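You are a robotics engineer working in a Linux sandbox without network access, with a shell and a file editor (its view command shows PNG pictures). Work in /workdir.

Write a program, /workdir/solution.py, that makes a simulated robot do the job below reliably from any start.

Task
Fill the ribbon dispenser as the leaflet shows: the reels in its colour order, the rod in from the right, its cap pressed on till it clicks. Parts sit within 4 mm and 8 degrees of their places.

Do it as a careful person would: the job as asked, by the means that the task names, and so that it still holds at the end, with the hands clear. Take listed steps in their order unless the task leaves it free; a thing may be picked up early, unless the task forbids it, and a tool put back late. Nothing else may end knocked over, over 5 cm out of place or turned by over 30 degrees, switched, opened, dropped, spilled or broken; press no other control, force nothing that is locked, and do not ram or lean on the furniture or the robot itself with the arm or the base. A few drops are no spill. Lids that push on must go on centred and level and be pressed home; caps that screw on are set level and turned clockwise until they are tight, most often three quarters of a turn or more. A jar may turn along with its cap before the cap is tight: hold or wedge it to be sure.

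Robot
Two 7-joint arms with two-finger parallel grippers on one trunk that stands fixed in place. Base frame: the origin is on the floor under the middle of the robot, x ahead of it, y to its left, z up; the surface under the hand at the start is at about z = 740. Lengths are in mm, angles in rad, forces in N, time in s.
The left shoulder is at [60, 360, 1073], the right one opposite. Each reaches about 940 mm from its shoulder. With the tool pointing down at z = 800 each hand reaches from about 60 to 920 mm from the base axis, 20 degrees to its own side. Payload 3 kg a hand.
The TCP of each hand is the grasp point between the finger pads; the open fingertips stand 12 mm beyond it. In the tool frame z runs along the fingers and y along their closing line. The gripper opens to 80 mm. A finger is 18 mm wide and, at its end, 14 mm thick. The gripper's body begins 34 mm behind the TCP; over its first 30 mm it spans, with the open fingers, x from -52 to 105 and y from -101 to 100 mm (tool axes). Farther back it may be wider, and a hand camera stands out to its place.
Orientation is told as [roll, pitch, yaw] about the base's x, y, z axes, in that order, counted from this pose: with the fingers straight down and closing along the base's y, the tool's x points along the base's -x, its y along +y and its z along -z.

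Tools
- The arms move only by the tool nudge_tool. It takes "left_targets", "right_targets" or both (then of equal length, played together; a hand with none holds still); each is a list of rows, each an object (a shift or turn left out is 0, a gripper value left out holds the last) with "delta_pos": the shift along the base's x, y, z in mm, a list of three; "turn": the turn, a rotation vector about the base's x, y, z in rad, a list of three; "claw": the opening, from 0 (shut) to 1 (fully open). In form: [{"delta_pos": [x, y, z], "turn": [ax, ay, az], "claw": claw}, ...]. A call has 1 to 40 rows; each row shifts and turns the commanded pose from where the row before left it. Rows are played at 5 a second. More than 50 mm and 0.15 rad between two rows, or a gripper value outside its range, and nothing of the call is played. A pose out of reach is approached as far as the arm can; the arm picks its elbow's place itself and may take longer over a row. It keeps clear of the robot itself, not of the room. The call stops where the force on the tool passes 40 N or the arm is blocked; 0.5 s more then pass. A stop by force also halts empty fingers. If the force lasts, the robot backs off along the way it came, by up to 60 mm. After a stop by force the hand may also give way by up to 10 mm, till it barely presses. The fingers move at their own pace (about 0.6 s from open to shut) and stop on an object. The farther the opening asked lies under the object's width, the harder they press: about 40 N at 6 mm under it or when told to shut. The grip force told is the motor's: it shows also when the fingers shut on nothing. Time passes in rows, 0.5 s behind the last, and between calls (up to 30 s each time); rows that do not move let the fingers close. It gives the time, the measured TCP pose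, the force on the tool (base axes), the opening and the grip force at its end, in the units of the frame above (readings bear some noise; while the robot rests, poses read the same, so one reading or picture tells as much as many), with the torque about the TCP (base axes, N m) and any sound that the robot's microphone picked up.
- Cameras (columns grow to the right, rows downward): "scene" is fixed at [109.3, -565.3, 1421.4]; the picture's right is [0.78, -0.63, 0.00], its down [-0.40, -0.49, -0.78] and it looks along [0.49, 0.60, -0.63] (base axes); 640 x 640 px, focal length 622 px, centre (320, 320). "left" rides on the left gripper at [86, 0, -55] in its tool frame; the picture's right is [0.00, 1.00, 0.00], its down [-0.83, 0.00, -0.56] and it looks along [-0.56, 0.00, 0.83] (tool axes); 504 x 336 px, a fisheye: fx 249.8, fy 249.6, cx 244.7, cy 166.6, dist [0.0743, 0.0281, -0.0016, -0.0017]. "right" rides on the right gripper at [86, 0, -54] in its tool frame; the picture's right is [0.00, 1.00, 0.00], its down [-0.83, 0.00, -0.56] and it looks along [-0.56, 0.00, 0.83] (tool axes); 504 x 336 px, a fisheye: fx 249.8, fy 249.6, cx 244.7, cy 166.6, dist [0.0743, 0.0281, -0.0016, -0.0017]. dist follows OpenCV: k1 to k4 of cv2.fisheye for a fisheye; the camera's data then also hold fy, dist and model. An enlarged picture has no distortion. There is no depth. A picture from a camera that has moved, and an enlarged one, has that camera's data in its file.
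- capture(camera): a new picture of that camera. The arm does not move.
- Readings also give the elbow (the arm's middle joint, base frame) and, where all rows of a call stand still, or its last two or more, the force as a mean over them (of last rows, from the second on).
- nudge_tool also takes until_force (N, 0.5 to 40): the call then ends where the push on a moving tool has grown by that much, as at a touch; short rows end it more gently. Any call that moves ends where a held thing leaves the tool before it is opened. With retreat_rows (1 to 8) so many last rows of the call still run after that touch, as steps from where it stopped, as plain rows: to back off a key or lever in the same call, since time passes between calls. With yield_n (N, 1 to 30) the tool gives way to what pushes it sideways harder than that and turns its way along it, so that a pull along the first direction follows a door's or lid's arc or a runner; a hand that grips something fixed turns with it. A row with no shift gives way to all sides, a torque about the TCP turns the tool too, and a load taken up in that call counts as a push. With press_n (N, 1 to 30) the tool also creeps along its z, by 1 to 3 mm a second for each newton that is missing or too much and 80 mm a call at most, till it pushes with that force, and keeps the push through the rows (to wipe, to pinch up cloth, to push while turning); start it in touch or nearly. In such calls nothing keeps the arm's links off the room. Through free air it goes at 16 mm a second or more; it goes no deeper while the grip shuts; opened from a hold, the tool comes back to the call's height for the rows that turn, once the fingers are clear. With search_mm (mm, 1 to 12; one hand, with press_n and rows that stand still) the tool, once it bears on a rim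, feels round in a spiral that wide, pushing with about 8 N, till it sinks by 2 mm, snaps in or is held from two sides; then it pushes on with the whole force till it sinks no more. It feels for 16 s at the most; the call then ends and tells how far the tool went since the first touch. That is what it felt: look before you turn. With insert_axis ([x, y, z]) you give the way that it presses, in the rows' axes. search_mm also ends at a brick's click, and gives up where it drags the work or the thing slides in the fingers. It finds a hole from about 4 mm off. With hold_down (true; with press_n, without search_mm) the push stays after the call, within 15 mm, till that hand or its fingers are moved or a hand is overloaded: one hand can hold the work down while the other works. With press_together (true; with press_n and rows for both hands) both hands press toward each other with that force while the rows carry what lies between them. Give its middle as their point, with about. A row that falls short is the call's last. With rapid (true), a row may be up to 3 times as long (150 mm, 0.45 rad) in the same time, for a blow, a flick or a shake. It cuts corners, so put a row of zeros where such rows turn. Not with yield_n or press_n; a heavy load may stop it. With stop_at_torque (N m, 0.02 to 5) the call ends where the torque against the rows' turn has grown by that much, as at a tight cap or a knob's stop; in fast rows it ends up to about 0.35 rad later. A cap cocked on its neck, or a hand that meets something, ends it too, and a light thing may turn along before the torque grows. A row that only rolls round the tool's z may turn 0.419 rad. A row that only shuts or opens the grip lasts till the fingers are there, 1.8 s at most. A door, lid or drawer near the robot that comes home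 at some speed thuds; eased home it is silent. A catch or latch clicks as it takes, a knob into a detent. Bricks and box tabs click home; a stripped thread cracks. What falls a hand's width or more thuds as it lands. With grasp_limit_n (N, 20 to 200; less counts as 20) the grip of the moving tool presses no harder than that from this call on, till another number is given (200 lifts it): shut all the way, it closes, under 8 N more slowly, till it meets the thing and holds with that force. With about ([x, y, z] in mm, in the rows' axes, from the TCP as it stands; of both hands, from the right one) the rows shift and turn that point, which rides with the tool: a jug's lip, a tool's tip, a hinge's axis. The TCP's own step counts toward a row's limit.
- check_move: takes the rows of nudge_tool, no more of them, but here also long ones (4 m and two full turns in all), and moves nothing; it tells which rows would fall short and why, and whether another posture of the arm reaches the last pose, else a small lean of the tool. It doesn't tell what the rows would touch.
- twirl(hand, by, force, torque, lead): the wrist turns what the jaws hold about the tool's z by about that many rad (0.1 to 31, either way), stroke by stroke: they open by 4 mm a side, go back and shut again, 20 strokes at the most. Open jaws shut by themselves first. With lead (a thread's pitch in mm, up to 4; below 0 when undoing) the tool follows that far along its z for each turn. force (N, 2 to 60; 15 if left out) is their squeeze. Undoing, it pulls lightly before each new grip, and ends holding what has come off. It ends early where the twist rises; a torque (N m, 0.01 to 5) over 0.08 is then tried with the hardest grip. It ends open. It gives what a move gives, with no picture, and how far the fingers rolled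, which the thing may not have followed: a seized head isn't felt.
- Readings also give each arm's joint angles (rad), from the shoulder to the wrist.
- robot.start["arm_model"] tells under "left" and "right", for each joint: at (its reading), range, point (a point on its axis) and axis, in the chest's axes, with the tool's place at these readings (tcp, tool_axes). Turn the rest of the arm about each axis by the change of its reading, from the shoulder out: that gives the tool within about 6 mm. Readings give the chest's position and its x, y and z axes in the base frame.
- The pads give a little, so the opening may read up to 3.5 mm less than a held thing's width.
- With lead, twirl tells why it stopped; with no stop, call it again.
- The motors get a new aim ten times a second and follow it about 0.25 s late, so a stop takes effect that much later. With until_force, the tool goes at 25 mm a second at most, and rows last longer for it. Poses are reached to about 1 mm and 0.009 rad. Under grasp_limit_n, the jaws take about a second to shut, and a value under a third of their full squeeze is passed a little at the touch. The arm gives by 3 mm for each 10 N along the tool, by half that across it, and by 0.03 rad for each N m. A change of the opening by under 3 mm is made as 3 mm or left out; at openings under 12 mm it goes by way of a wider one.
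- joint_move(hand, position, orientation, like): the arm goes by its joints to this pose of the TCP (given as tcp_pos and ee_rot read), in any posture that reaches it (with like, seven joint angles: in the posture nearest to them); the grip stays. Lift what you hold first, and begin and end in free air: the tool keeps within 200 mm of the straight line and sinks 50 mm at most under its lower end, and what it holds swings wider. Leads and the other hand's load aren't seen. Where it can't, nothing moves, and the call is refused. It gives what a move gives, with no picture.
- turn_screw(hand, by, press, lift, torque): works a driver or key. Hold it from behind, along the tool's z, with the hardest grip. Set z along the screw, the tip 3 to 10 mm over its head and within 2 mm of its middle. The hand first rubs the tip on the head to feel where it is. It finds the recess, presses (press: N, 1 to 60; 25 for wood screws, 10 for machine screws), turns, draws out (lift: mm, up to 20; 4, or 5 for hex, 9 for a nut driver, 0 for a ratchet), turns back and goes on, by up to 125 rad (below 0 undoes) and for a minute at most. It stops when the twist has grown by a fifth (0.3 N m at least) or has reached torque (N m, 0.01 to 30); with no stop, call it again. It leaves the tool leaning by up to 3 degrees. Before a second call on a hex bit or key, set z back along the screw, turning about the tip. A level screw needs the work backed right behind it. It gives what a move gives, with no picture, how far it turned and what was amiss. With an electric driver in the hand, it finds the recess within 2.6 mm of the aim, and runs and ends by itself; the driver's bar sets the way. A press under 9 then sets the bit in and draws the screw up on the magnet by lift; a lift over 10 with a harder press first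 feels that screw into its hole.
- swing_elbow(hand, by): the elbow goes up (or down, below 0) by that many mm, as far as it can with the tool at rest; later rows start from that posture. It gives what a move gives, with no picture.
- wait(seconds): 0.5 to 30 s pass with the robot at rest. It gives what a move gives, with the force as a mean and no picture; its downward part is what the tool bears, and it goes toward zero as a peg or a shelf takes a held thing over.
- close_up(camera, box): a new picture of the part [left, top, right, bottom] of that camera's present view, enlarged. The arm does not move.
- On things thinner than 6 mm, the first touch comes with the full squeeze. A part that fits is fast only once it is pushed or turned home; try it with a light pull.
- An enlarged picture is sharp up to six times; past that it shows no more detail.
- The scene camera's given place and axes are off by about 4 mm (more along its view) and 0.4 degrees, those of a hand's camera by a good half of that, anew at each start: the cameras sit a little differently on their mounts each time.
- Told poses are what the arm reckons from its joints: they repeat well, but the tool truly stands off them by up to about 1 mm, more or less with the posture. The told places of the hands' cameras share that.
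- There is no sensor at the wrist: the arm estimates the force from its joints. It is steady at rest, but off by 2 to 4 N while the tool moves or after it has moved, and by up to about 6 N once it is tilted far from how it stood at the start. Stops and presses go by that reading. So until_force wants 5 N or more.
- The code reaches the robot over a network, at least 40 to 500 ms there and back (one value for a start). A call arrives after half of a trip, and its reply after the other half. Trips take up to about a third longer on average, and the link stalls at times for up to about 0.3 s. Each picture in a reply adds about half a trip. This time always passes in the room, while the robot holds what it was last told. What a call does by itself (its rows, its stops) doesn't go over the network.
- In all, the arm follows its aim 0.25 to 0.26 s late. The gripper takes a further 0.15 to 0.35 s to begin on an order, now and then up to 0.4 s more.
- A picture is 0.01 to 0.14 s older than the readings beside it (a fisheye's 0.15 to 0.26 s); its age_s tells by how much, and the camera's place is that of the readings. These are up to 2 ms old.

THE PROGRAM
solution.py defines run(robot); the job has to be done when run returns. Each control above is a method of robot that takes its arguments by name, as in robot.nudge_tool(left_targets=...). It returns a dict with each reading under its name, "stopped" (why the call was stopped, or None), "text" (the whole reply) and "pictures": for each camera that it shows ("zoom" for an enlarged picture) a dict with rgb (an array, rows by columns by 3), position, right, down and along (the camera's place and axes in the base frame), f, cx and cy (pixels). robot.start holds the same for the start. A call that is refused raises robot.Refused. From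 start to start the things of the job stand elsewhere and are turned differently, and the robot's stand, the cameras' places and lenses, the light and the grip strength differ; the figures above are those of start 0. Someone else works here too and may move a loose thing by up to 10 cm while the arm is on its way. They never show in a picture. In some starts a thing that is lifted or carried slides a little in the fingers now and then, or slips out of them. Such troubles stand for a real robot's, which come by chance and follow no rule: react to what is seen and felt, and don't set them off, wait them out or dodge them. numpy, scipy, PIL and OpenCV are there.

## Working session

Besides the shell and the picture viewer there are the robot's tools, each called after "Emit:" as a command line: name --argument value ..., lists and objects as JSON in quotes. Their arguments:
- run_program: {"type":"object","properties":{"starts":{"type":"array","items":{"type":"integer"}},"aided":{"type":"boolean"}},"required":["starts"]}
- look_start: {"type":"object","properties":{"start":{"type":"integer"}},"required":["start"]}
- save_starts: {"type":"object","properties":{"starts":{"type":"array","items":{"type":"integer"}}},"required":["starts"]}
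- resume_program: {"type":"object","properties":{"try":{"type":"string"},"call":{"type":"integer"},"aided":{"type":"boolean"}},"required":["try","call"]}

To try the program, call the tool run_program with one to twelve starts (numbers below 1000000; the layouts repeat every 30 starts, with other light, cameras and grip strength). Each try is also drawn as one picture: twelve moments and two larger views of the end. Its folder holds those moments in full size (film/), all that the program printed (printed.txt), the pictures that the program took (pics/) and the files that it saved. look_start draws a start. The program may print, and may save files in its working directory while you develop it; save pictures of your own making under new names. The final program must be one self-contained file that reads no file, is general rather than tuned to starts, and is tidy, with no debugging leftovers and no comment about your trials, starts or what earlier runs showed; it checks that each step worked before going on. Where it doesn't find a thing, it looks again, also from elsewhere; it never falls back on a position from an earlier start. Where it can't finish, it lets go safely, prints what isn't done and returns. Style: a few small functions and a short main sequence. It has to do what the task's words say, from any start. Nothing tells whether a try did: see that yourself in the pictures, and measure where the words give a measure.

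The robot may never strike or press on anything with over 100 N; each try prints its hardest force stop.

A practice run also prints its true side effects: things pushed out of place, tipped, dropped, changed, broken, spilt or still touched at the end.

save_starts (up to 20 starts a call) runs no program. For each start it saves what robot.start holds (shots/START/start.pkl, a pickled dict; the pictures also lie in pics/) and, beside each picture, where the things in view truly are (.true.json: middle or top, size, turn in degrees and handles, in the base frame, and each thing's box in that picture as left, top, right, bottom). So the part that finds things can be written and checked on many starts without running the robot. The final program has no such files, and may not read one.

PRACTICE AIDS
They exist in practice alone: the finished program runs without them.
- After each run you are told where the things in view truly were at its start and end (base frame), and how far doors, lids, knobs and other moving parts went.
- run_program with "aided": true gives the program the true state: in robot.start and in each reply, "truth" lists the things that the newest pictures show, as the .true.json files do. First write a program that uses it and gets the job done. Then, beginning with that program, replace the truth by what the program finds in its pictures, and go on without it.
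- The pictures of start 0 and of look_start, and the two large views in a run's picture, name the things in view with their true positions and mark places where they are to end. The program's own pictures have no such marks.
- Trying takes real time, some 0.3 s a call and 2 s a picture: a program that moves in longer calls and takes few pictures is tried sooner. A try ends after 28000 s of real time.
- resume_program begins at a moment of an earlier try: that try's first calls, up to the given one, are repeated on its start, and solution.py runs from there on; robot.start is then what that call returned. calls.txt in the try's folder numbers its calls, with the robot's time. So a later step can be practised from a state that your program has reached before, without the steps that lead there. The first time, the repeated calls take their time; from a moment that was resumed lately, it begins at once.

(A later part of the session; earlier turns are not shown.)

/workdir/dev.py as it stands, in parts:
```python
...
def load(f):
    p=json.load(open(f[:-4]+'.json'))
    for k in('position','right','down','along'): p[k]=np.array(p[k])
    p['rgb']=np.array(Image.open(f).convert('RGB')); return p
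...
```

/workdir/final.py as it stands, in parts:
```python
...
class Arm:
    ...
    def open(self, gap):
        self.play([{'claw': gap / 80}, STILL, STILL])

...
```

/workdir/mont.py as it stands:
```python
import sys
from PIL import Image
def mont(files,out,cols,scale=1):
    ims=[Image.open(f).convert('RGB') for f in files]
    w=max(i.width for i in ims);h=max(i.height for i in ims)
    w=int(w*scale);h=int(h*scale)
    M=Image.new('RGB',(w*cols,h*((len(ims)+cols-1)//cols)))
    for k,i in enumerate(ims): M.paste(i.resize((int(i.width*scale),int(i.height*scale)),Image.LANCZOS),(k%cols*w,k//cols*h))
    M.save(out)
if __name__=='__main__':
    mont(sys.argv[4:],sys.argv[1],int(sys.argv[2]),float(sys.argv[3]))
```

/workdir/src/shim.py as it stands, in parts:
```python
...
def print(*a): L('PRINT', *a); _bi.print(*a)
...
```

```bash
cd /workdir && cat src/p5.py src/shim.py
```

```text
# ---------------------------------------------------------------- taking and putting down

def hand_for(bench, part, pose, grip):
    """The hand's pose for a grip on the part at this pose, raised if it would touch the mat."""
    hand = levelled(pose) @ grip
    return frame(z=max(0, 1.3 + bench.sunk(hand_bodies(hand, part.opening(grip))))) @ hand


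def has_room(bench, part, pose, grip, margin):
    hand = hand_for(bench, part, pose, grip)
    return (hand[2, 3] - (levelled(pose) @ grip)[2, 3] < 5
            and clear(hand_bodies(hand, part.opening(grip)), bench.bodies(part), margin))


def holds(bench, part, pose, ways, goal):
    """The arm, the part's pose, the grip and the next rest of each of these ways that is open, the easiest first."""
    options = [(arm.strain(levelled(pose) @ turn @ grip) + (arm.strain(goal @ grip) if lie is None else 0),
                arm, pose @ turn, grip, lie) for arm, turn, (grip, lie) in product(bench.arms, part.turns, ways)]
    for margin in 8, 2:
        yield from (option for option in cheapest(options) if has_room(bench, part, *option[1:3], margin))


def free_spots(bench, arm, part, grip, lies):
    """Poses on the mat where the arm can put the part down, the nearest and easiest first."""
    places = block(np.arange(300, 900, 20), np.arange(-500, 500, 20), (MAT_HEIGHT,))
    turns = [frame(yaw=yaw) @ lie for yaw in range(0, 360, 30) for lie in lies]
    spots = [nudged(turn, place) for place in places[bench.mat.distance(places) < -35] for turn in turns]
    for spot, in cheapest((arm.strain(spot @ grip) + norm((spot - part.pose)[:2, 3]) / 80, spot) for spot in spots):
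        if (bench.mat.distance(carried(spot, part.shape.corners)).max() < -15
                and clear([(part.shape, spot)], bench.bodies(part), 20) and has_room(bench, part, spot, grip, 10)):
            yield spot


def plan(bench, part, goal):
    """An arm and a grip that take the part to its goal, or else to a spot where it lies better for that."""
    for rank, ways in enumerate(part.ways):
        for arm, pose, grip, lie in islice(holds(bench, part, part.pose, ways, goal), 8):
            spots = [goal] if lie is None else (
                spot for spot in islice(free_spots(bench, arm, part, grip, [lie]), 30)
                if any(holds(bench, part, spot, sum(part.ways[:rank], []), goal)))
            for spot in islice(spots, 2):
                bench.use(arm)
                hand = hand_for(bench, part, pose, grip)
                if arm.reaches(HOVER @ hand, hand, HOVER @ hand, HOVER @ spot @ grip, spot @ grip):
                    part.place(pose)
                    return arm, grip, None if lie is None else spot
    raise Mishap(f'there is no way to take the {part.name}')


def take(bench, arm, part, grip):
    """Looks at the part once more from above it, then feels down to it and grips it."""
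    hand = hand_for(bench, part, part.pose, grip)
    bench.travel(arm, HOVER @ hand)
    arm.open(part.opening(grip))
    if not bench.watch(arm, part) or apart(FINGERS[0], hand_for(bench, part, part.pose, grip), hand) > 10:
        raise Mishap(f'the {part.name} has moved')
    hand = hand_for(bench, part, part.pose, grip)
    arm.aim(HOVER @ hand)
    if arm.feel(hand, 5) > 3:
        raise Mishap(f'the fingers met something on the way to the {part.name}')
    arm.aim(hand)
    arm.play([{'claw': 0}] + 3 * [STILL])
    if not max(1.5, part.width(grip) - 6) < arm.gap < part.width(grip) + 3:
        arm.open(part.opening(grip))
        raise Mishap(f'the fingers missed the {part.name}')
    part.place(levelled(part.pose), arm)
    part.local[1, 3], arm.held, arm.held_gap = 0, part, arm.gap


def check_hold(bench, arm):
    """Measures how the part sits in the fingers now."""
    part, axes, fits = arm.held, arm.pose[:3, :3], []
    view = arm.look(carried(part.pose, part.shape.corners))
    for pitch in 0, 15, -15, 30, -30:
        start = nudged(part.pose, (0, 0, 0, 0, pitch, 0), axes)
        fits.append(refine(view, part.shape, part.tint, start, (4, .7, 4, 1, 6, 1), bench.bodies(part), axes))
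        if fits[-1][1] > .65:
            break
    pose, quality = max(fits, key=lambda fit: fit[1])
    if quality < .45:
        raise Mishap(f'the {part.name} does not sit in the fingers as it should')
    part.correct(pose)


def release(arm, pose, carrier=None):
    """Opens the fingers, leaving the part at this pose, and lifts them clear."""
    part, arm.held = arm.held, None
    part.place(pose, carrier)
    arm.open(min(80, arm.gap + 11))
    arm.move(HOVER @ arm.pose)


def put_down(bench, arm, spot):
    part, above = arm.held, frame(z=20)
    bench.travel(arm, above @ spot @ inv(part.local))
    check_hold(bench, arm)
    hand = spot @ inv(part.local)
    if bench.sunk(hand_bodies(hand, arm.gap)) > 2 or arm.strain(hand) == np.inf:
        raise Mishap(f'the {part.name} has turned in the fingers')
    arm.move(above @ hand)
    arm.feel(frame(z=-5) @ hand, 1.5, 6)
    release(arm, spot)


# ---------------------------------------------------------------- putting in

def follow_box(bench, arm):
    """Measures the box with this arm's camera; tells how far it has moved since it was last seen."""
    box, last = bench.box, bench.box.pose
    if not bench.watch(arm, box):
        fits = bench.likenesses(arm.look(), box, 50, 150)
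        if not fits:
            raise Mishap('the dispenser is not where it was seen')
        box.place(fits[0][0])
    return apart(BOX, box.pose, last)


def hover_over(bench, arm, place):
    """Carries the part to above a place in the box's frame, and measures the box and the part there."""
    for _ in range(3):
        bench.travel(arm, HOVER @ bench.box.pose @ place @ inv(arm.held.local))
        if follow_box(bench, arm) < 8:
            return check_hold(bench, arm)
    raise Mishap('the dispenser does not stay in its place')


def lower_in(bench, arm, seat):
    """Lowers a divider or a reel as far as the fingers have room, and lets go."""
    part = arm.held
    for _ in range(3):
        hover_over(bench, arm, seat)
        hand = bench.box.pose @ seat @ inv(part.local)
        arm.aim(HOVER @ hand, part.local[:3, 3])
        for _ in range(30):
            if not clear(hand_bodies(hand, arm.gap + 11), bench.bodies(part), 1.5):
                hand = frame(z=1) @ hand
        if arm.feel(hand, 2.5) < 3:
            return release(arm, bench.box.pose @ seat, bench.box)
    raise Mishap(f'the {part.name} does not go in')


def thread_in(bench, arm, seat):
    """Pushes the rod in bit by bit while the other hand's camera watches it and the box, which a jam would shift."""
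    rod, box, watcher = arm.held, bench.box, bench.other(arm)
    bench.travel(watcher, box.pose @ frame(-140, -30, 125, tilt=-30))
    follow_box(bench, watcher)

    def hand_at(short):
        return box.pose @ seat @ frame(y=-short) @ inv(rod.local)

    def short_of_seat():
        view = watcher.look(carried(rod.pose, ROD.corners))
        pose, quality = refine(view, ROD, 'wood', rod.pose, (2, .3, 2, .1, 3, .1), bench.bodies(rod), arm.pose[:3, :3])
        if quality > LIKELY:
            rod.correct(pose)
        return -(inv(box.pose @ seat) @ rod.pose)[1, 3]

    if clear([(ROD, rod.pose)], [(BOX, box.pose)], 0):
        bench.travel(arm, hand_at(185))
        check_hold(bench, arm)
    jams = 0
    for _ in range(16):
        jammed = follow_box(bench, watcher) > 4
        short, jams = short_of_seat(), jams + jammed
        if short < 1.5:
            return release(arm, rod.pose, box)
        if jams > 3:
            break
        short += 12 * jammed
        arm.aim(hand_at(short), carried(rod.local, (0, max(0, min(171, short)), 0)))
        arm.feel(hand_at(max(-1, 168 if short > 175 else short - (18 if jammed or short > 160 else 30))), 3, 10)
    arm.feel(hand_at(185), 4, 20)
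    raise Mishap('the rod does not go in')


def squeeze(bench, step):
    """Moves both hands along the rod toward each other."""
    shift = step / 3 * bench.box.pose[:3, 1]
    reply = bench.robot.nudge_tool(**{arm.name + '_targets': 3 * [{'delta_pos': (-arm.side * shift).tolist()}] + [STILL]
                                      for arm in bench.arms})
    for arm in bench.arms:
        arm.read(reply)


def press_on(bench, arm, seat):
    """Presses the cap onto the rod's tip till it clicks, while the other hand holds the rod's head."""
    cap, box, backer, before = arm.held, bench.box, bench.other(arm), seat @ frame(y=20)
    hover_over(bench, arm, before)
    arm.move(box.pose @ before @ inv(cap.local))
    take(bench, backer, bench.rod, ROD_GRIP)
    for _ in range(3):
        follow_box(bench, arm)
        check_hold(bench, arm)
        arm.aim(box.pose @ before @ inv(cap.local), cap.local[:3, 3])
        idle, arm.clicked = arm.force, False
        arm.feel(box.pose @ seat @ frame(y=-8) @ inv(cap.local), 1.2)
        for _ in range(20):
            if not arm.clicked and (arm.force - idle) @ box.pose[:3, 1] < 28:
                squeeze(bench, 1.5)
        clicked = arm.clicked
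        for _ in range(20):
            if (arm.force - idle) @ box.pose[:3, 1] > 4:
                squeeze(bench, -1.5)
        if clicked:
            release(backer, bench.rod.pose, box)
            return release(arm, box.pose @ seat, box)
        arm.feel(box.pose @ before @ inv(cap.local), 3, 15)
    raise Mishap('the cap does not click')


# ---------------------------------------------------------------- the job

def let_go(bench):
    """Frees both hands: a part stays in the box if it is in it, and else is put down on the mat."""
    for arm in reversed(bench.arms):
        try:
            if arm.held and not clear([(arm.held.shape, arm.held.pose)], [(BOX, bench.box.pose)], 1.5):
                release(arm, arm.held.pose, bench.box)
            if arm.held:
                for spot in islice(free_spots(bench, arm, arm.held, inv(arm.held.local), arm.held.lies), 1):
                    put_down(bench, arm, spot)
        except Mishap as mishap:
            print('While putting down:', mishap)
        if arm.held:
            arm.feel(frame(z=TABLE_HEIGHT - arm.pose[2, 3]) @ arm.pose, 3, 6)
            release(arm, arm.held.pose)


def fit(bench, part, seat, put_in):
    """Brings a part to its seat in the box, trying again till the pictures show it there."""
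    for _ in range(10):
        try:
            arm, grip, spot = plan(bench, part, bench.box.pose @ seat)
            take(bench, arm, part, grip)
            if spot is None:
                put_in(bench, arm, seat)
            else:
                put_down(bench, arm, spot)
        except Mishap as mishap:
            print('Trying again:', mishap)
            let_go(bench)
        if part.carrier:
            bench.locate(bench.box)
        bench.locate(part)
        if apart(part.shape, part.pose, bench.box.pose @ seat) < 5:
            return part.place(part.pose, bench.box)
    raise Mishap(f'the {part.name} does not come to its place')


def run(robot):
    bench, left = Bench(robot), ['everything']
    try:
        order = survey(bench)
        jobs = [(divider, frame(y=y, z=29.5), lower_in) for divider, y in zip(bench.dividers, SLOTS)]
        jobs += [(bench.reels[colour], frame(y=y, z=AXLE), lower_in) for colour, y in zip(order, BAYS)]
        jobs += [(bench.rod, frame(y=-WALL - 9, z=AXLE), thread_in), (bench.cap, frame(y=WALL + 9, z=AXLE), press_on)]
        left = [job[0].name for job in jobs]
        for job in jobs:
            fit(bench, *job)
            left.pop(0)
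        print('The dispenser is filled:', ', '.join(order))
    except (Mishap, robot.Refused) as mishap:
        print(f'Stopped because {mishap}. Not done:', ', '.join(left))
        let_go(bench)
    for arm in bench.arms:
        bench.travel(arm, arm.home)


# ======================= dev shim
import sys as _sys, time as _time, os as _os, pickle as _pk, builtins as _bi, traceback as _tb
np.set_printoptions(precision=1, suppress=True, linewidth=250)
_log = open('log.txt', 'w', buffering=1); _st = dict(t=0, truth=[], n=0, pic=0, bench=None); _t0 = _time.time()
def L(*a): _bi.print('[%d t%.0f cpu%.0f]' % (_st['n'], _st['t'], _time.process_time()), *a, file=_log)
def print(*a): L('PRINT', *a); _bi.print(*a)
_moves = []
class _R:
    def __init__(s, r): s.r = r; s.start = r.start; s.Refused = r.Refused
    def __getattr__(s, k):
        def f(**kw):
            r = getattr(s.r, k)(**kw); _st['n'] += 1; _st['t'] = r.get('t', _st['t'])
            for h in ('left', 'right'):
                if k == 'nudge_tool' and h + '_targets' in kw: _moves.append((_st['n'], h, kw[h + '_targets'], r[h + '_tcp_pos'], r[h + '_ee_rot'], r['stopped'], 'until_force' in kw, r[h + '_contact_force'], r[h + '_finger_gap']))
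            if r.get('truth'): _st['truth'] = r['truth']
            if k in ('capture', 'close_up'): _st['pic'] = _st['n']
            x = [l for l in r['text'].split('\n') if any(w in l for w in ('heard', 'stopped', 'reach', 'short')) and 'every row is in reach' not in l]
            if x: L(k, [a for a in kw if 'targets' in a], ' | '.join(y[:110] for y in x), *[(h, r.get(h + '_tcp_pos'), r.get(h + '_contact_force'), r.get(h + '_finger_gap')) for h in ('left', 'right') if h + '_targets' in kw])
            return r
        return f
_NM = {BOX: 'ribbon dispenser', LEAFLET: 'ribbon dispenser leaflet', ROD: 'wooden rod', CAP: 'end cap', DIVIDER: 'divider', REEL: 'ribbon reel'}
def _err(shape, pose):
    c = carried(pose, shape.middle); T = [t for t in _st['truth'] if t['name'] == _NM[shape]]
    if not T: return ''
    t = min(T, key=lambda t: norm(c - t['centre'])); return 'err %s (y%s t%s)' % (c - t['centre'], t['yaw'], t['tilt'])
_fits = []; _refine = refine; _saved = []
def refine(view, shape, tint, pose, spread, bodies=(), axes=np.eye(3)):
    p, q = _refine(view, shape, tint, pose, spread, bodies, axes); _fits.append((view, shape, tint, pose, p, q, spread, list(bodies), axes)); return p, q
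def _report(tag):
    if not _fits: return
    view, shape, tint, p0, p, q, spread, bodies, axes = max(_fits, key=lambda f: f[5]); n = getattr(view, 'n', 0)
    L(tag, 'pic', n, _NM[shape].split()[-1], tint, 'q', ' '.join('%.2f' % f[5] for f in _fits[:1] + sorted(_fits[1:], key=lambda f: -f[5])[:3]), 'at', figures(p), 'moved %.1f' % apart(shape, p, p0), _err(shape, p))
    names = {id(v): k for k, v in globals().items() if isinstance(v, Shape)}; names.update({id(f): 'FINGERS[%d]' % k for k, f in enumerate(FINGERS)})
    _saved.append(dict(tag=tag, n=n, shape=names[id(shape)], tint=tint, p0=_fits[0][3], p=p, q=q, spread=_fits[0][6], axes=axes, mount=inv(view.told) @ view.camera, grey=view.grey0,
                       bodies=[(names[id(a)], b) for a, b in bodies], hand=[(names[id(a)], b) for a, b in view.bodies], truth=_st['truth']))
    _fits.clear()
_look = Arm.look
def _look2(s, *a):
    _report('fit'); v = _look(s, *a); v.n = _st['pic']; v.grey0 = s.grey; return v
Arm.look = _look2
def _wrap(owner, name, before=None, after=None):
    f = owner[name] if isinstance(owner, dict) else getattr(owner, name)
    def g(*a, **k):
        if before: before(*a)
        try: r = f(*a, **k)
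        except Mishap as m:
            _report(name); L('MISHAP in', name, m); raise
        if after: after(r, *a)
        return r
    owner.__setitem__(name, g) if isinstance(owner, dict) else setattr(owner, name, g)
G = globals()
_wrap(Bench, 'watch', after=lambda r, b, arm, part: _report('watch ' + arm.name + (' ok' if r else ' FAIL')))
_wrap(Bench, 'likenesses', after=lambda r, b, v, part, *a: (_report('search') if len(a) < 2 or a[1] > 30 else None))
_wrap(Bench, 'locate', before=lambda b, part, *a: L('locate', part.name))
_wrap(Bench, '__init__', after=lambda r, b, *a: _st.update(bench=b))
_wrap(G, 'check_hold', after=lambda r, b, arm: (_report('hold'), L('  grip', figures(inv(arm.held.local)), 'gap', arm.gap)))
_wrap(G, 'calibrate', after=lambda r, b, arm: (_report('fit'), L('mount', arm.name, figures(arm.mount), 'grey', arm.grey, 'box', figures(b.box.pose))))
_wrap(G, 'read_order', after=lambda r, b: L('order', r))
_wrap(G, 'mat_in', after=lambda r, v: L('mat', r.corners[::2, :2].tolist()))
_wrap(G, 'plan', after=lambda r, b, part, goal: L('PLAN', part.name, r[0].name, 'hand', figures(hand_for(b, part, part.pose, r[1])), 'to', figures((goal if r[2] is None else r[2]) @ r[1]), 'final' if r[2] is None else 'regrasp'))
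_wrap(G, 'take', after=lambda r, b, arm, part, grip: L('took', part.name, 'gap', arm.gap, figures(arm.pose)))
_wrap(G, 'release', before=lambda arm, *a: (_report('fit'), L('release', figures(arm.pose), 'F', arm.force)))
_wrap(G, 'fit', after=lambda r, b, part, seat, f: L('SEATED', part.name, figures(part.local), 'apart %.1f' % apart(part.shape, part.local, seat)))
_wrap(G, 'squeeze', after=lambda r, b, step: L('squeeze', step, *[(a.pose[:3, 3], a.force) for a in b.arms]))
_wrap(Arm, 'aim', after=lambda r, arm, hand, point=(0, 0, 0): L('  aim', carried(arm.pose, point) - carried(hand, point), figures(inv(hand) @ arm.pose)[3:]))
_wrap(Arm, 'feel', after=lambda r, arm, hand, *a: L('  feel left %.1f' % r, (arm.pose - hand)[:3, 3], 'F', arm.force))
_wrap(Bench, 'travel')
_run = run
def run(robot):
    try: _run(_R(robot))
    except BaseException:
        L(_tb.format_exc()); raise
    finally:
        L('END real %.0f' % (_time.time() - _t0)); _pk.dump(_moves, open('moves.pkl', 'wb')); _pk.dump(_saved, open('fits.pkl', 'wb'))
```

```bash
cd /workdir && ls runs | tail -20; ls runs/013_start0 runs/013_start0/film; tail -60 runs/013_start0/log.txt | cut -c1-230
```

```text
008_start0
009_start0
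010_start0
011_start1
011_start12
011_start21
011_start26
011_start28
011_start3
011_start5
011_start9
012_start0
013_start0
013_start1
013_start10
013_start2
013_start3
013_start4
013_start5
013_start9
runs/013_start0:
calls.txt
film
film.png
fits.pkl
log.txt
moves.pkl
pics
printed.txt
solution.py

runs/013_start0/film:
00_0s.png
01_26s.png
02_64s.png
03_96s.png
04_128s.png
05_191s.png
06_242s.png
07_338s.png
08_424s.png
09_523s.png
10_725s.png
11_803s.png
[482 t788 cpu40] watch right ok pic 482 dispenser white q 0.89 at [666.1 -24.6 747.9   3.   -0.4  -0. ] moved 1.8 err [-0.1  0.4 -0.1] (y-87.0 t0)
[482 t788 cpu40] locate rod
[483 t788 cpu40] watch right ok pic 483 rod wood q 0.79 at [ 670.5 -108.7  782.4    3.1   -0.5    2.4] moved 6.2 err [0.1 0.1 4.8] (y-70.0 t90)
[483 t788 cpu40] MISHAP in plan there is no way to take the rod
[483 t788 cpu40] PRINT Trying again: there is no way to take the rod
[483 t788 cpu40] locate dispenser
[484 t788 cpu40] watch right ok pic 484 dispenser white q 0.91 at [666.4 -24.8 747.8   3.   -0.4  -0.2] moved 0.4 err [ 0.3  0.3 -0.2] (y-87.0 t0)
[484 t788 cpu40] locate rod
[485 t788 cpu40] watch right ok pic 485 rod wood q 0.67 at [ 670.5 -108.7  782.8    3.2   -0.5    3. ] moved 2.6 err [-0.1  0.   6.1] (y-70.0 t90)
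[485 t788 cpu40] MISHAP in plan there is no way to take the rod
[485 t788 cpu40] PRINT Trying again: there is no way to take the rod
[485 t788 cpu40] locate dispenser
[486 t788 cpu40] watch right ok pic 486 dispenser white q 0.92 at [666.4 -24.9 747.8   3.   -0.3  -0.3] moved 0.2 err [ 0.2  0.2 -0.2] (y-87.0 t0)
[486 t788 cpu40] locate rod
[487 t788 cpu41] watch right ok pic 487 rod wood q 0.66 at [ 670.5 -108.7  783.1    3.2   -0.4    3. ] moved 0.4 err [-0.   0.1  6.3] (y-70.0 t90)
[487 t788 cpu41] MISHAP in plan there is no way to take the rod
[487 t788 cpu41] PRINT Trying again: there is no way to take the rod
[487 t788 cpu41] locate dispenser
[488 t788 cpu41] watch right ok pic 488 dispenser white q 0.93 at [666.4 -24.9 747.9   3.   -0.3  -0.3] moved 0.2 err [ 0.2  0.2 -0.1] (y-87.0 t0)
[488 t788 cpu41] locate rod
[489 t788 cpu41] watch right ok pic 489 rod wood q 0.67 at [ 670.5 -108.6  783.2    3.1   -0.4    3.2] moved 0.6 err [0.  0.1 6.7] (y-70.0 t90)
[489 t788 cpu41] MISHAP in plan there is no way to take the rod
[489 t788 cpu41] PRINT Trying again: there is no way to take the rod
[489 t788 cpu41] locate dispenser
[490 t788 cpu41] watch right ok pic 490 dispenser white q 0.92 at [666.3 -25.  748.    3.   -0.2  -0.4] moved 0.1 err [ 0.2  0.2 -0. ] (y-87.0 t0)
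[490 t788 cpu41] locate rod
[491 t788 cpu41] watch right ok pic 491 rod wood q 0.67 at [ 670.5 -108.7  783.1    3.2   -0.4    3.1] moved 0.4 err [-0.1  0.   6.5] (y-70.0 t90)
[491 t788 cpu41] MISHAP in plan there is no way to take the rod
[491 t788 cpu41] PRINT Trying again: there is no way to take the rod
[491 t788 cpu41] locate dispenser
[492 t788 cpu41] watch right ok pic 492 dispenser white q 0.93 at [666.3 -25.  748.    3.   -0.2  -0.4] moved 0.1 err [ 0.2  0.2 -0. ] (y-87.0 t0)
[492 t788 cpu41] locate rod
[493 t788 cpu41] watch right ok pic 493 rod wood q 0.67 at [ 670.5 -108.7  783.2    3.1   -0.4    3.1] moved 0.4 err [0.  0.1 6.6] (y-70.0 t90)
[493 t788 cpu41] MISHAP in plan there is no way to take the rod
[493 t788 cpu41] PRINT Trying again: there is no way to take the rod
[493 t788 cpu41] locate dispenser
[494 t788 cpu41] watch right ok pic 494 dispenser white q 0.93 at [666.3 -25.  748.    3.   -0.2  -0.4] moved 0.0 err [ 0.2  0.2 -0. ] (y-87.0 t0)
[494 t788 cpu41] locate rod
[495 t788 cpu41] watch right ok pic 495 rod wood q 0.67 at [ 670.5 -108.7  783.1    3.    -0.4    3.1] moved 0.4 err [0.2 0.1 6.5] (y-70.0 t90)
[495 t788 cpu41] MISHAP in plan there is no way to take the rod
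[495 t788 cpu41] PRINT Trying again: there is no way to take the rod
[495 t788 cpu41] locate dispenser
[496 t788 cpu41] watch right ok pic 496 dispenser white q 0.92 at [666.3 -25.  748.    3.   -0.2  -0.4] moved 0.1 err [0.2 0.2 0. ] (y-87.0 t0)
[496 t788 cpu41] locate rod
[497 t788 cpu41] watch right ok pic 497 rod wood q 0.66 at [ 670.5 -108.7  783.2    3.    -0.3    3.2] moved 0.3 err [0.2 0.1 6.7] (y-70.0 t90)
[497 t788 cpu41] MISHAP in plan there is no way to take the rod
[497 t788 cpu41] PRINT Trying again: there is no way to take the rod
[497 t788 cpu41] locate dispenser
[498 t788 cpu41] watch right ok pic 498 dispenser white q 0.93 at [666.3 -25.  748.    3.   -0.2  -0.5] moved 0.0 err [0.2 0.2 0. ] (y-87.0 t0)
[498 t788 cpu41] locate rod
[499 t788 cpu41] watch right ok pic 499 rod wood q 0.67 at [ 670.5 -108.7  783.1    3.1   -0.4    3.1] moved 0.5 err [-0.   0.1  6.5] (y-70.0 t90)
[499 t788 cpu41] MISHAP in plan there is no way to take the rod
[499 t788 cpu41] PRINT Trying again: there is no way to take the rod
[499 t788 cpu41] locate dispenser
[500 t788 cpu41] watch right ok pic 500 dispenser white q 0.93 at [666.3 -25.  748.    3.   -0.2  -0.5] moved 0.0 err [0.2 0.2 0. ] (y-87.0 t0)
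[500 t788 cpu41] locate rod
[501 t788 cpu41] watch right ok pic 501 rod wood q 0.66 at [ 670.5 -108.6  783.2    3.    -0.4    3.2] moved 0.4 err [0.1 0.1 6.7] (y-70.0 t90)
[501 t788 cpu41] MISHAP in fit the rod does not come to its place
[501 t788 cpu41] PRINT Stopped because the rod does not come to its place. Not done: rod, cap
[503 t803 cpu41] END real 606
```

```bash
cd /workdir && for s in 4 5 10; do echo == $s; tail -14 runs/013_start$s/log.txt | cut -c1-330; done
```

```text
== 4
[67 t102 cpu17] search pic 50 divider wood q 0.68 0.57 0.53 0.52 at [434.1 182.1 771.5  -0.3  -0.5   6.5] moved 3.3 err [-0.9  3.1  0.5] (y-90.0 t0)
[70 t114 cpu17] watch left ok pic 70 divider wood q 0.90 at [434.7 179.2 772.4   0.1  -0.1   0.4] moved 5.5 err [-0.3  0.2  1.4] (y-90.0 t0)
[70 t114 cpu17] locate red reel
[70 t114 cpu17] search pic 50 reel red q 0.83 0.80 0.20 at [ 637.5 -248.1  756.1   -0.6    0.8   90.5] moved 2.4 err [ 2.5 -3.1 -1.9] (y-90.0 t0)
[74 t122 cpu17] watch right ok pic 74 reel red q 0.94 at [ 633.7 -244.1  758.7    2.1    0.1   90.2] moved 5.6 err [-1.3  0.9  0.7] (y-90.0 t0)
[74 t122 cpu17] locate yellow reel
[74 t122 cpu18] search pic 50 reel yellow q 0.83 0.52 0.47 0.44 at [621.7 195.3 760.    0.7   1.3  90.2] moved 2.6 err [-3.3  0.3  2. ] (y-90.0 t0)
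[77 t128 cpu18] watch right ok pic 77 reel yellow q 0.91 at [623.8 195.6 758.7   1.7  -0.1  90.1] moved 2.3 err [-1.2  0.6  0.7] (y-90.0 t0)
[77 t128 cpu18] locate green reel
[77 t128 cpu19] search pic 50 reel green q 0.79 0.38 0.34 0.31 at [537.7 288.5 754.4  -0.   -1.3  91.4] moved 4.5 err [ 2.7  3.5 -3.6] (y-90.0 t0)
[78 t128 cpu19] MISHAP in travel the right hand has no free way
[78 t128 cpu19] MISHAP in locate the right hand has no free way
[78 t128 cpu19] PRINT Stopped because the right hand has no free way. Not done: everything
[80 t137 cpu19] END real 114
== 5
  File "solution.py", line 1045, in run
    bench.travel(arm, arm.home)
    ~~~~~~~~~~~~^^^^^^^^^^^^^^^
  File "solution.py", line 1092, in g
    try: r = f(*a, **k)
             ~^^^^^^^^^
  File "solution.py", line 638, in travel
    return arm.move(up, over, hand)
           ~~~~~~~~^^^^^^^^^^^^^^^^
  File "solution.py", line 485, in move
    raise Mishap(stopped or f'the {self.name} hand fell short')
<run_path>.Mishap: stopped in row 17 (right hand): the arm was blocked; the commanded pose is now the measured one

[51 t88 cpu4] END real 61
== 10
  File "solution.py", line 1045, in run
    bench.travel(arm, arm.home)
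    ~~~~~~~~~~~~^^^^^^^^^^^^^^^
  File "solution.py", line 1092, in g
    try: r = f(*a, **k)
             ~^^^^^^^^^
  File "solution.py", line 638, in travel
    return arm.move(up, over, hand)
           ~~~~~~~~^^^^^^^^^^^^^^^^
  File "solution.py", line 485, in move
    raise Mishap(stopped or f'the {self.name} hand fell short')
<run_path>.Mishap: the right hand fell short

[3 t15 cpu1] END real 7
```

View /workdir/runs/013_start0/film.png

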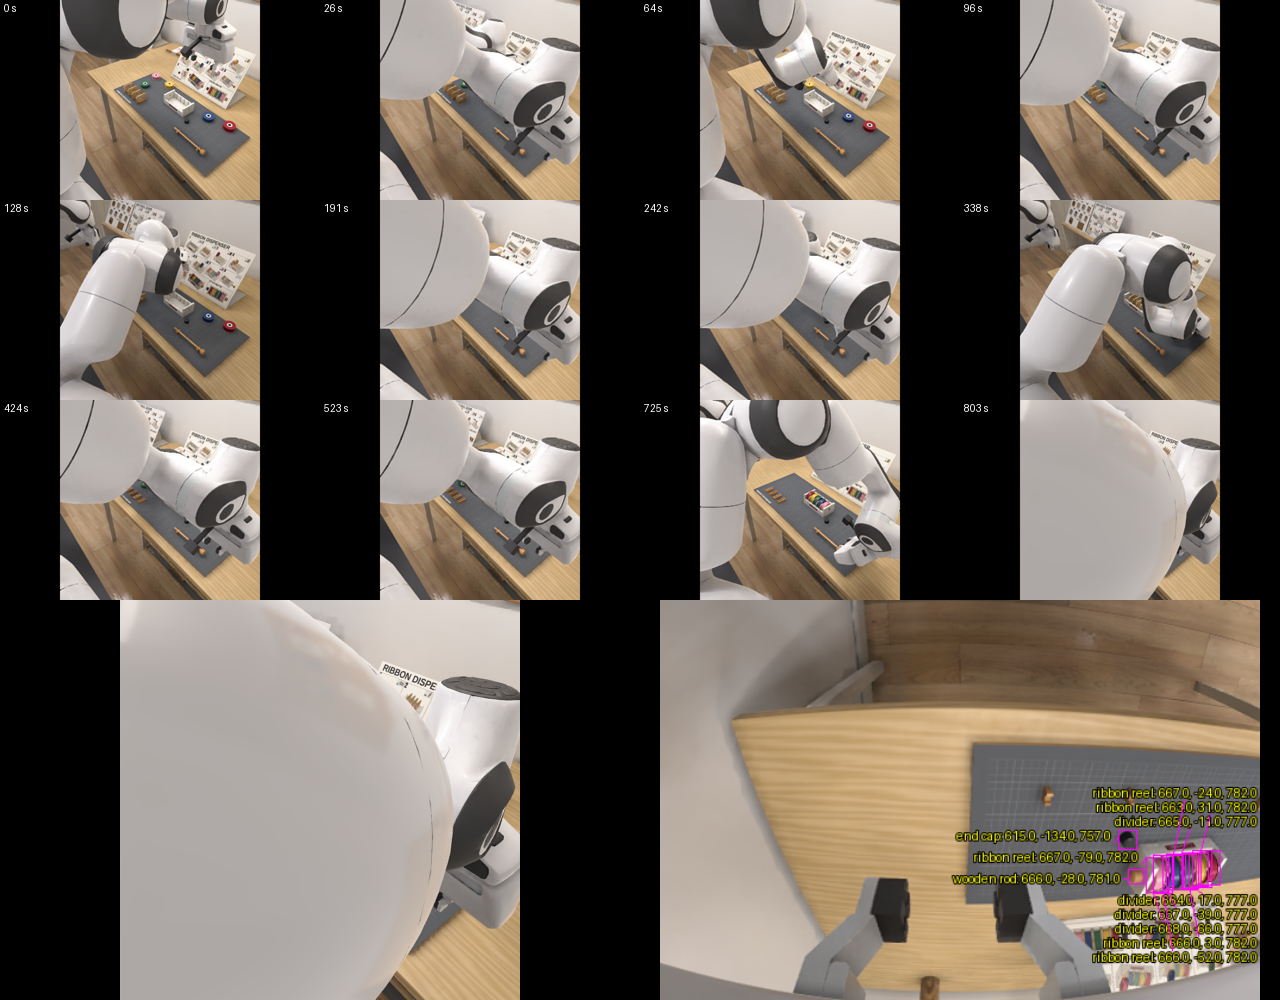

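```bash
cd /workdir && for s in 5 10 1 9; do echo == $s; grep -n -E "stopped|short|MISHAP" runs/013_start$s/log.txt | head -12 | cut -c1-420; done; head -20 runs/013_start10/calls.txt | cut -c1-300
```

```text
== 5
20:[49 t82 cpu4] MISHAP in travel the right hand fell short
21:[49 t82 cpu4] PRINT Stopped because the right hand fell short. Not done: everything
22:[51 t88 cpu4] nudge_tool ['right_targets'] stopped in row 17 (right hand): the arm was blocked; the commanded pose is now the measured one ('right', [418.0, -317.4, 1076.6], [-1.6, 0.1, 0.2], 79.9)
23:[51 t88 cpu4] MISHAP in travel stopped in row 17 (right hand): the arm was blocked; the commanded pose is now the measured one
38:    raise Mishap(stopped or f'the {self.name} hand fell short')
39:<run_path>.Mishap: stopped in row 17 (right hand): the arm was blocked; the commanded pose is now the measured one
== 10
1:[1 t4 cpu1] nudge_tool ['left_targets'] stopped in row 19 (left hand): the force on the tool passed its limit at 56 N (the readings are from after the ('left', [424.5, 197.5, 1106.0], [3.6, 0.1, 3.3], 80.0)
2:[1 t4 cpu1] MISHAP in travel stopped in row 19 (left hand): the force on the tool passed its limit at 56 N (the readings are from after the stop) (hand on the other arm); the commanded pose is now the measured one
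3:[1 t4 cpu1] PRINT Stopped because stopped in row 19 (left hand): the force on the tool passed its limit at 56 N (the readings are from after the stop) (hand on the other arm); the commanded pose is now the measured one. Not done: everything
4:[3 t15 cpu1] MISHAP in travel the right hand fell short
19:    raise Mishap(stopped or f'the {self.name} hand fell short')
20:<run_path>.Mishap: the right hand fell short
== 1
126:[191 t371 cpu35] nudge_tool ['right_targets'] stopped in row 13 (right hand): the held thing left the tool; the commanded pose is now the measured one ('right', [643.8, -184.0, 796.8], [0.9, -0.4, -0.9], 0.0)
127:[191 t371 cpu35] MISHAP in travel the red reel slipped from the fingers
140:[209 t406 cpu36] nudge_tool ['right_targets'] stopped in row 16 (right hand): the force on the tool changed by as much as was asked; the commanded pose now  ('right', [622.6, -185.2, 777.0], [3.0, 0.4, -0.3], 55.0)
170:[253 t492 cpu37] nudge_tool ['left_targets'] stopped in row 15 (left hand): the force on the tool changed by as much as was asked; the commanded pose now l ('left', [565.5, 242.3, 776.5], [1.0, 2.2, -4.1], 55.0)
200:[299 t578 cpu39] nudge_tool ['left_targets'] stopped in row 17 (left hand): the force on the tool changed by as much as was asked; the commanded pose now l ('left', [567.3, 316.0, 777.7], [1.5, 2.4, -2.9], 55.0)
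230:[342 t664 cpu41] nudge_tool ['right_targets'] stopped in row 16 (right hand): the force on the tool changed by as much as was asked; the commanded pose now  ('right', [623.0, -85.6, 777.6], [2.3, 0.0, 0.0], 55.0)
252:[372 t719 cpu42] nudge_tool ['right_targets'] stopped in row 16 (right hand): the arm was blocked (forearm on something outside); the commanded pose is now  ('right', [478.2, -252.8, 998.6], [0.7, 0.4, 1.2], 30.4)
253:[372 t719 cpu42] MISHAP in travel stopped in row 16 (right hand): the arm was blocked (forearm on something outside); the commanded pose is now the measured one
254:[372 t719 cpu42] MISHAP in plan stopped in row 16 (right hand): the arm was blocked (forearm on something outside); the commanded pose is now the measured one
255:[372 t719 cpu42] PRINT Trying again: stopped in row 16 (right hand): the arm was blocked (forearm on something outside); the commanded pose is now the measured one
257:[373 t722 cpu42] nudge_tool ['right_targets'] stopped in row 5 (right hand): the arm was blocked; the commanded pose is now the measured one ('right', [469.5, -270.3, 997.6], [0.9, -1.1, 1.6], 30.4)
258:[373 t722 cpu42] MISHAP in travel stopped in row 5 (right hand): the arm was blocked; the commanded pose is now the measured one
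== 9
128:[208 t363 cpu34] nudge_tool ['right_targets'] stopped in row 18 (right hand): the force on the tool changed by as much as was asked; the commanded pose now  ('right', [623.9, -305.6, 778.1], [-0.9, -1.2, 2.2], 55.0)
158:[258 t451 cpu35] nudge_tool ['left_targets'] stopped in row 15 (left hand): the force on the tool changed by as much as was asked; the commanded pose now l ('left', [624.1, 86.8, 776.9], [1.3, -0.2, 0.8], 55.0)
188:[299 t520 cpu36] nudge_tool ['left_targets'] stopped in row 15 (left hand): the force on the tool changed by as much as was asked; the commanded pose now l ('left', [566.1, 224.1, 776.8], [1.4, 0.3, 0.2], 55.0)
218:[340 t600 cpu38] nudge_tool ['right_targets'] stopped in row 17 (right hand): the force on the tool changed by as much as was asked; the commanded pose now  ('right', [644.1, -206.3, 778.6], [-1.1, -0.7, 1.6], 55.0)
248:[388 t686 cpu40] nudge_tool ['left_targets'] stopped in row 17 (left hand): the force on the tool changed by as much as was asked; the commanded pose now l ('left', [643.6, 226.7, 778.4], [-0.4, -1.0, 0.1], 54.9)
302:[482 t834 cpu44] nudge_tool ['right_targets'] stopped in row 8 (right hand): the arm was blocked; the commanded pose is now the measured one ('right', [447.8, -311.8, 999.8], [0.4, -0.7, -0.2], 31.7)
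303:[482 t834 cpu44] MISHAP in travel stopped in row 8 (right hand): the arm was blocked; the commanded pose is now the measured one
304:[482 t834 cpu44] MISHAP in locate stopped in row 8 (right hand): the arm was blocked; the commanded pose is now the measured one
305:[482 t834 cpu44] MISHAP in fit stopped in row 8 (right hand): the arm was blocked; the commanded pose is now the measured one
306:[482 t834 cpu44] PRINT Stopped because stopped in row 8 (right hand): the arm was blocked; the commanded pose is now the measured one. Not done: rod, cap
307:[484 t840 cpu44] nudge_tool ['right_targets'] stopped in row 4 (right hand): the arm was blocked; the commanded pose is now the measured one ('right', [446.7, -311.4, 1000.8], [0.0, 0.0, -0.7], 31.7)
308:[484 t840 cpu44] MISHAP in travel stopped in row 4 (right hand): the arm was blocked; the commanded pose is now the measured one
1 4.4 s nudge_tool
2 9.8 s nudge_tool
3 14.6 s nudge_tool
```

```bash
cd /workdir && ls runs/013_start1/film runs/013_start5/film runs/013_start9/film; python mont.py v/m.png 3 0.7 runs/013_start1/film/{00*,09*,11*} runs/013_start5/film/{00*,10*,11*} runs/013_start9/film/{00*,10*,11*}; python - <<'E'
import pickle,numpy as np
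np.set_printoptions(precision=2,suppress=True,linewidth=200)
import glob,os
for s in range(30):
    p=f'shots/{s}/start.pkl'
    if not os.path.exists(p): continue
    d=pickle.load(open(p,'rb'))
    print(s,d['left_tcp_pos'],d['left_ee_rot'],d['left_elbow'],'|',d['right_tcp_pos'],d['right_ee_rot'],d['right_elbow'], d['pictures']['scene']['position'])
print(d.keys()); print(d['arm_model'])
E
```

```text
runs/013_start1/film:
00_0s.png
01_26s.png
02_65s.png
03_91s.png
04_127s.png
05_162s.png
06_233s.png
07_294s.png
08_367s.png
09_465s.png
10_640s.png
11_726s.png

runs/013_start5/film:
00_0s.png
01_7s.png
02_19s.png
03_27s.png
04_32s.png
05_40s.png
06_51s.png
07_59s.png
08_64s.png
09_71s.png
10_84s.png
11_88s.png

runs/013_start9/film:
00_0s.png
01_28s.png
02_66s.png
03_93s.png
04_146s.png
05_191s.png
06_269s.png
07_337s.png
08_470s.png
09_583s.png
10_761s.png
11_840s.png
0 [471.3, 269.8, 1058.7] [0.0, 0.0, 0.002] [21.4, 353.1, 1397.0] | [618.3, -172.1, 1084.8] [0.0, 0.0, 0.0] [172.0, -325.0, 1378.0] [ 109.3 -565.3 1421.4]
1 [418.8, 447.9, 1002.3] [-0.002, 0.0, 0.002] [-3.0, 341.0, 1393.1] | [610.0, 5.2, 1085.3] [0.0, 0.0, 0.0] [216.0, -264.0, 1344.0] [ 162.8 1413.5 1829.3]
2 [475.2, 385.4, 1039.9] [0.0, 0.001, 0.0] [26.1, 356.1, 1398.0] | [408.8, -37.3, 1079.9] [0.0, 0.0, 0.0] [62.9, -347.2, 1398.9] [ 136.   -56.9 2091.8]
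3 [554.1, 400.0, 1096.0] [0.0, 0.0, 0.0] [85.7, 362.9, 1397.9] | [621.2, -183.3, 1088.8] [0.0, 0.0, 0.0] [171.8, -328.0, 1377.6] [ 477.9  155.5 1805.6]
4 [435.0, 297.9, 1090.8] [0.0, 0.0, 0.0] [-32.0, 361.2, 1387.1] | [531.6, -99.2, 1062.3] [0.0, 0.0, 0.002] [127.1, -321.9, 1390.0] [ -23.5  645.3 1267.7]
5 [430.6, 438.5, 1040.2] [0.002, 0.0, 0.0] [-12.1, 338.0, 1391.0] | [482.7, -50.0, 1033.9] [0.0, 0.0, 0.001] [119.0, -316.0, 1391.0] [-130.6  696.5 1282.5]
6 [499.3, 200.4, 1004.3] [0.0, 0.0, 0.0] [90.1, 344.0, 1397.8] | [553.5, -233.6, 1029.5] [0.0, 0.0, 0.002] [118.9, -343.1, 1394.0] [ 165.4 -652.5 1542.3]
7 [623.0, 301.8, 1012.6] [0.0, 0.0, 0.002] [177.9, 348.1, 1377.0] | [485.7, -215.3, 1073.8] [0.0, 0.0, 0.002] [43.2, -350.0, 1398.9] [ 325.3 -649.7 1547.6]
8 [499.4, 230.9, 1056.5] [0.0, 0.0, 0.002] [58.0, 348.1, 1398.9] | [610.5, -233.3, 1071.0] [0.0, 0.0, 0.0] [156.9, -339.0, 1383.9] [  58.8 1001.5 1275.4]
9 [518.9, 339.8, 1054.9] [0.0, -0.002, 0.0] [62.9, 358.0, 1400.0] | [623.6, -177.2, 1005.2] [0.0, 0.0, 0.002] [197.0, -319.9, 1366.9] [ 222.9   90.5 1823.1]
10 [376.4, 350.8, 1105.8] [0.0, 0.0, 0.0] [-100.9, 368.8, 1356.9] | [408.7, 41.7, 1045.3] [0.0, 0.0, 0.0] [110.0, -302.1, 1391.1] [  77.3 1080.9 1551.3]
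11 [348.8, 380.3, 1095.5] [0.0, 0.0, 0.0] [-129.8, 359.9, 1338.9] | [483.8, -37.2, 1020.9] [0.0, 0.003, -0.002] [129.0, -308.1, 1388.0] [-168.2 1190.3 1902.9]
12 [545.1, 418.8, 1016.0] [0.0, 0.0, 0.0] [108.0, 366.2, 1396.0] | [636.4, -115.4, 1082.6] [0.002, 0.002, -0.003] [202.9, -306.1, 1362.0] [  -4.8  596.1 1426.6]
13 [435.6, 319.0, 1049.6] [0.002, 0.0, 0.002] [-20.0, 361.1, 1389.8] | [406.5, -57.4, 1099.9] [0.0, 0.0, 0.0] [43.9, -356.0, 1399.0] [-119.3 1682.4 2149.3]
14 [404.7, 400.3, 1032.1] [0.0, 0.0, 0.0] [-45.1, 336.9, 1380.9] | [532.7, -1.7, 1097.7] [0.0, 0.0, 0.002] [156.1, -290.0, 1376.9] [ 376.8  955.6 1204.4]
15 [553.1, 235.4, 1080.1] [0.0, 0.0, 0.0] [101.1, 344.9, 1396.8] | [558.3, -176.6, 1016.6] [0.0, 0.0, 0.002] [140.9, -330.1, 1388.2] [  46.5  626.2 1361.3]
16 [569.6, 292.3, 1069.0] [0.0, 0.0, 0.002] [111.0, 352.1, 1394.9] | [580.3, -252.7, 1059.2] [0.0, -0.002, 0.002] [129.1, -345.0, 1392.0] [ 283.2   94.5 2107.1]
17 [528.8, 311.8, 1099.2] [0.0, 0.0, 0.002] [61.0, 352.9, 1400.2] | [637.2, -106.7, 1033.7] [0.0, 0.0, 0.002] [214.2, -298.1, 1353.9] [ 218.3  187.7 1716.7]
18 [507.6, 354.5, 1101.8] [0.0, 0.0, 0.0] [37.0, 360.0, 1399.0] | [408.9, -36.1, 1102.0] [0.0, 0.0, 0.0] [55.9, -347.0, 1399.1] [ 142.1  621.9 1523.9]
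19 [404.0, 372.5, 1032.2] [0.0, 0.0, 0.0] [-50.0, 342.0, 1380.0] | [482.6, -50.9, 1002.2] [0.0, 0.0, -0.002] [129.8, -309.0, 1388.1] [ 323.2  755.4 1933.8]
20 [596.9, 248.5, 997.7] [0.0, 0.0, 0.0] [167.0, 340.0, 1380.8] | [533.0, -135.2, 1060.3] [0.0, -0.002, 0.0] [117.1, -331.0, 1392.9] [ 228.4 -561.8 1552.7]
21 [579.4, 265.7, 1062.9] [0.0, 0.002, 0.0] [126.0, 347.1, 1393.2] | [638.5, -193.4, 1030.4] [0.0, 0.0, 0.0] [197.9, -324.1, 1366.9] [ 288.3  836.1 1140.5]
22 [500.2, 391.1, 1045.0] [0.0, 0.0, -0.002] [49.1, 359.9, 1398.7] | [614.2, -128.7, 1029.3] [0.0, 0.0, 0.0] [193.1, -309.0, 1367.0] [ 433.9  277.2 1765.7]
23 [551.8, 375.7, 1093.3] [0.0, 0.0, 0.0] [83.9, 361.0, 1399.0] | [533.0, -166.4, 1065.3] [0.0, 0.0, 0.0] [104.9, -337.9, 1396.1] [ 179.   682.  1458.5]
24 [584.1, 344.6, 1061.1] [-0.005, 0.0, 0.007] [124.1, 358.0, 1393.0] | [550.2, -113.7, 1052.0] [0.0, 0.0, 0.002] [139.9, -320.0, 1387.1] [ 150.1  573.7 1498.5]
25 [527.3, 368.9, 1026.4] [0.0, -0.001, 0.002] [83.1, 360.1, 1399.0] | [483.1, -43.4, 1031.2] [0.0, 0.0, 0.0] [122.1, -313.1, 1390.0] [ 192.5  -82.7 2112.5]
26 [492.0, 384.8, 1056.1] [0.0, -0.002, 0.0] [36.1, 357.9, 1399.0] | [580.4, -103.4, 1022.0] [0.0, 0.0, 0.0] [176.0, -307.0, 1374.1] [ 263.1 1167.5 1537.5]
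27 [527.1, 398.5, 1089.4] [0.0, 0.0, 0.0] [62.1, 362.0, 1400.0] | [408.0, -42.2, 1077.3] [0.0, 0.0, 0.0] [60.9, -350.0, 1398.9] [ 151.3  689.  1506. ]
28 [476.7, 251.5, 1026.1] [0.0, -0.002, 0.0] [43.9, 351.0, 1399.0] | [498.1, -186.1, 1006.2] [0.001, 0.0, 0.0] [92.1, -342.1, 1397.9] [  10.2 -668.4 1436.6]
29 [435.1, 290.0, 1039.2] [0.0, 0.0, 0.0] [-12.1, 358.9, 1391.1] | [481.7, -59.5, 1014.7] [0.0, 0.0, 0.0] [120.9, -316.1, 1391.0] [ 436.2  627.9 1631. ]
dict_keys(['stopped', 'text', 't', 'left_tcp_pos', 'left_ee_rot', 'left_contact_force', 'left_moment', 'left_finger_gap', 'left_grasp_force', 'left_joint angles', 'left_elbow', 'right_tcp_pos', 'right_ee_rot', 'right_contact_force', 'right_moment', 'right_finger_gap', 'right_grasp_force', 'right_joint angles', 'right_elbow', 'chest position', 'chest axes', 'pictures', 'arm_model'])
{'left': {'at': [0.08796, -0.4763, 0.09425, 2.63615, 0.05201, 0.98088, 0.14312], 'range': [[-2.86234, 2.86234], [-1.72788, 1.72788], [-2.86234, 2.86234], [0.10472, 3.03687], [-2.86234, 2.86234], [-0.57596, 3.12414], [-3.64774, 2.07694]], 'point': [[60.0, 360.0, 0.0], [60.0, 360.0, 0.0], [-84.3, 372.7, 280.8], [-12.3, 358.6, 318.5], [348.3, 302.4, 173.3], [348.3, 302.4, 173.3], [435.3, 289.9, 66.2]], 'axis': [[0.0, 0.0, -1.0], [0.0878, 0.9961, 0.0], [0.4568, -0.0403, -0.8887], [0.1708, 0.9844, 0.0432], [-0.8224, 0.1183, 0.5565], [0.1424, 0.9898, 0.0], [0.0002, 0.0, 1.0]], 'slides': [False, False, False, False, False, False, False], 'tcp': [435.3, 289.9, -33.8], 'tool_axes': [[-1.0, -0.0002, 0.0002], [-0.0002, 1.0, 0.0], [-0.0002, 0.0, -1.0]]}, 'right': {'at': [0.54611, -0.02321, 0.07226, 2.2513, 0.00227, 0.91368, 0.6168], 'range': [[-2.86234, 2.86234], [-1.72788, 1.72788], [-2.86234, 2.86234], [0.10472, 3.03687], [-2.86234, 2.86234], [-0.57596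, 3.12414], [-3.64774, 2.07694]], 'point': [[60.0, -360.0, 0.0], [60.0, -360.0, 0.0], [53.7, -363.8, 315.9], [120.9, -316.0, 317.8], [409.8, -110.8, 148.5], [409.8, -110.8, 148.5], [481.6, -59.8, 41.5]], 'axis': [[0.0, 0.0, 1.0], [-0.5194, 0.8545, 0.0], [-0.0198, -0.0121, 0.9997], [-0.5798, 0.8148, -0.0017], [0.6456, 0.4581, -0.611], [-0.5786, 0.8156, 0.0002], [-0.0002, 0.0001, -1.0]], 'slides': [False, False, False, False, False, False, False], 'tcp': [481.6, -59.8, -58.5], 'tool_axes': [[-1.0, -0.0002, 0.0002], [-0.0002, 1.0, 0.0001], [-0.0002, 0.0001, -1.0]]}}
```

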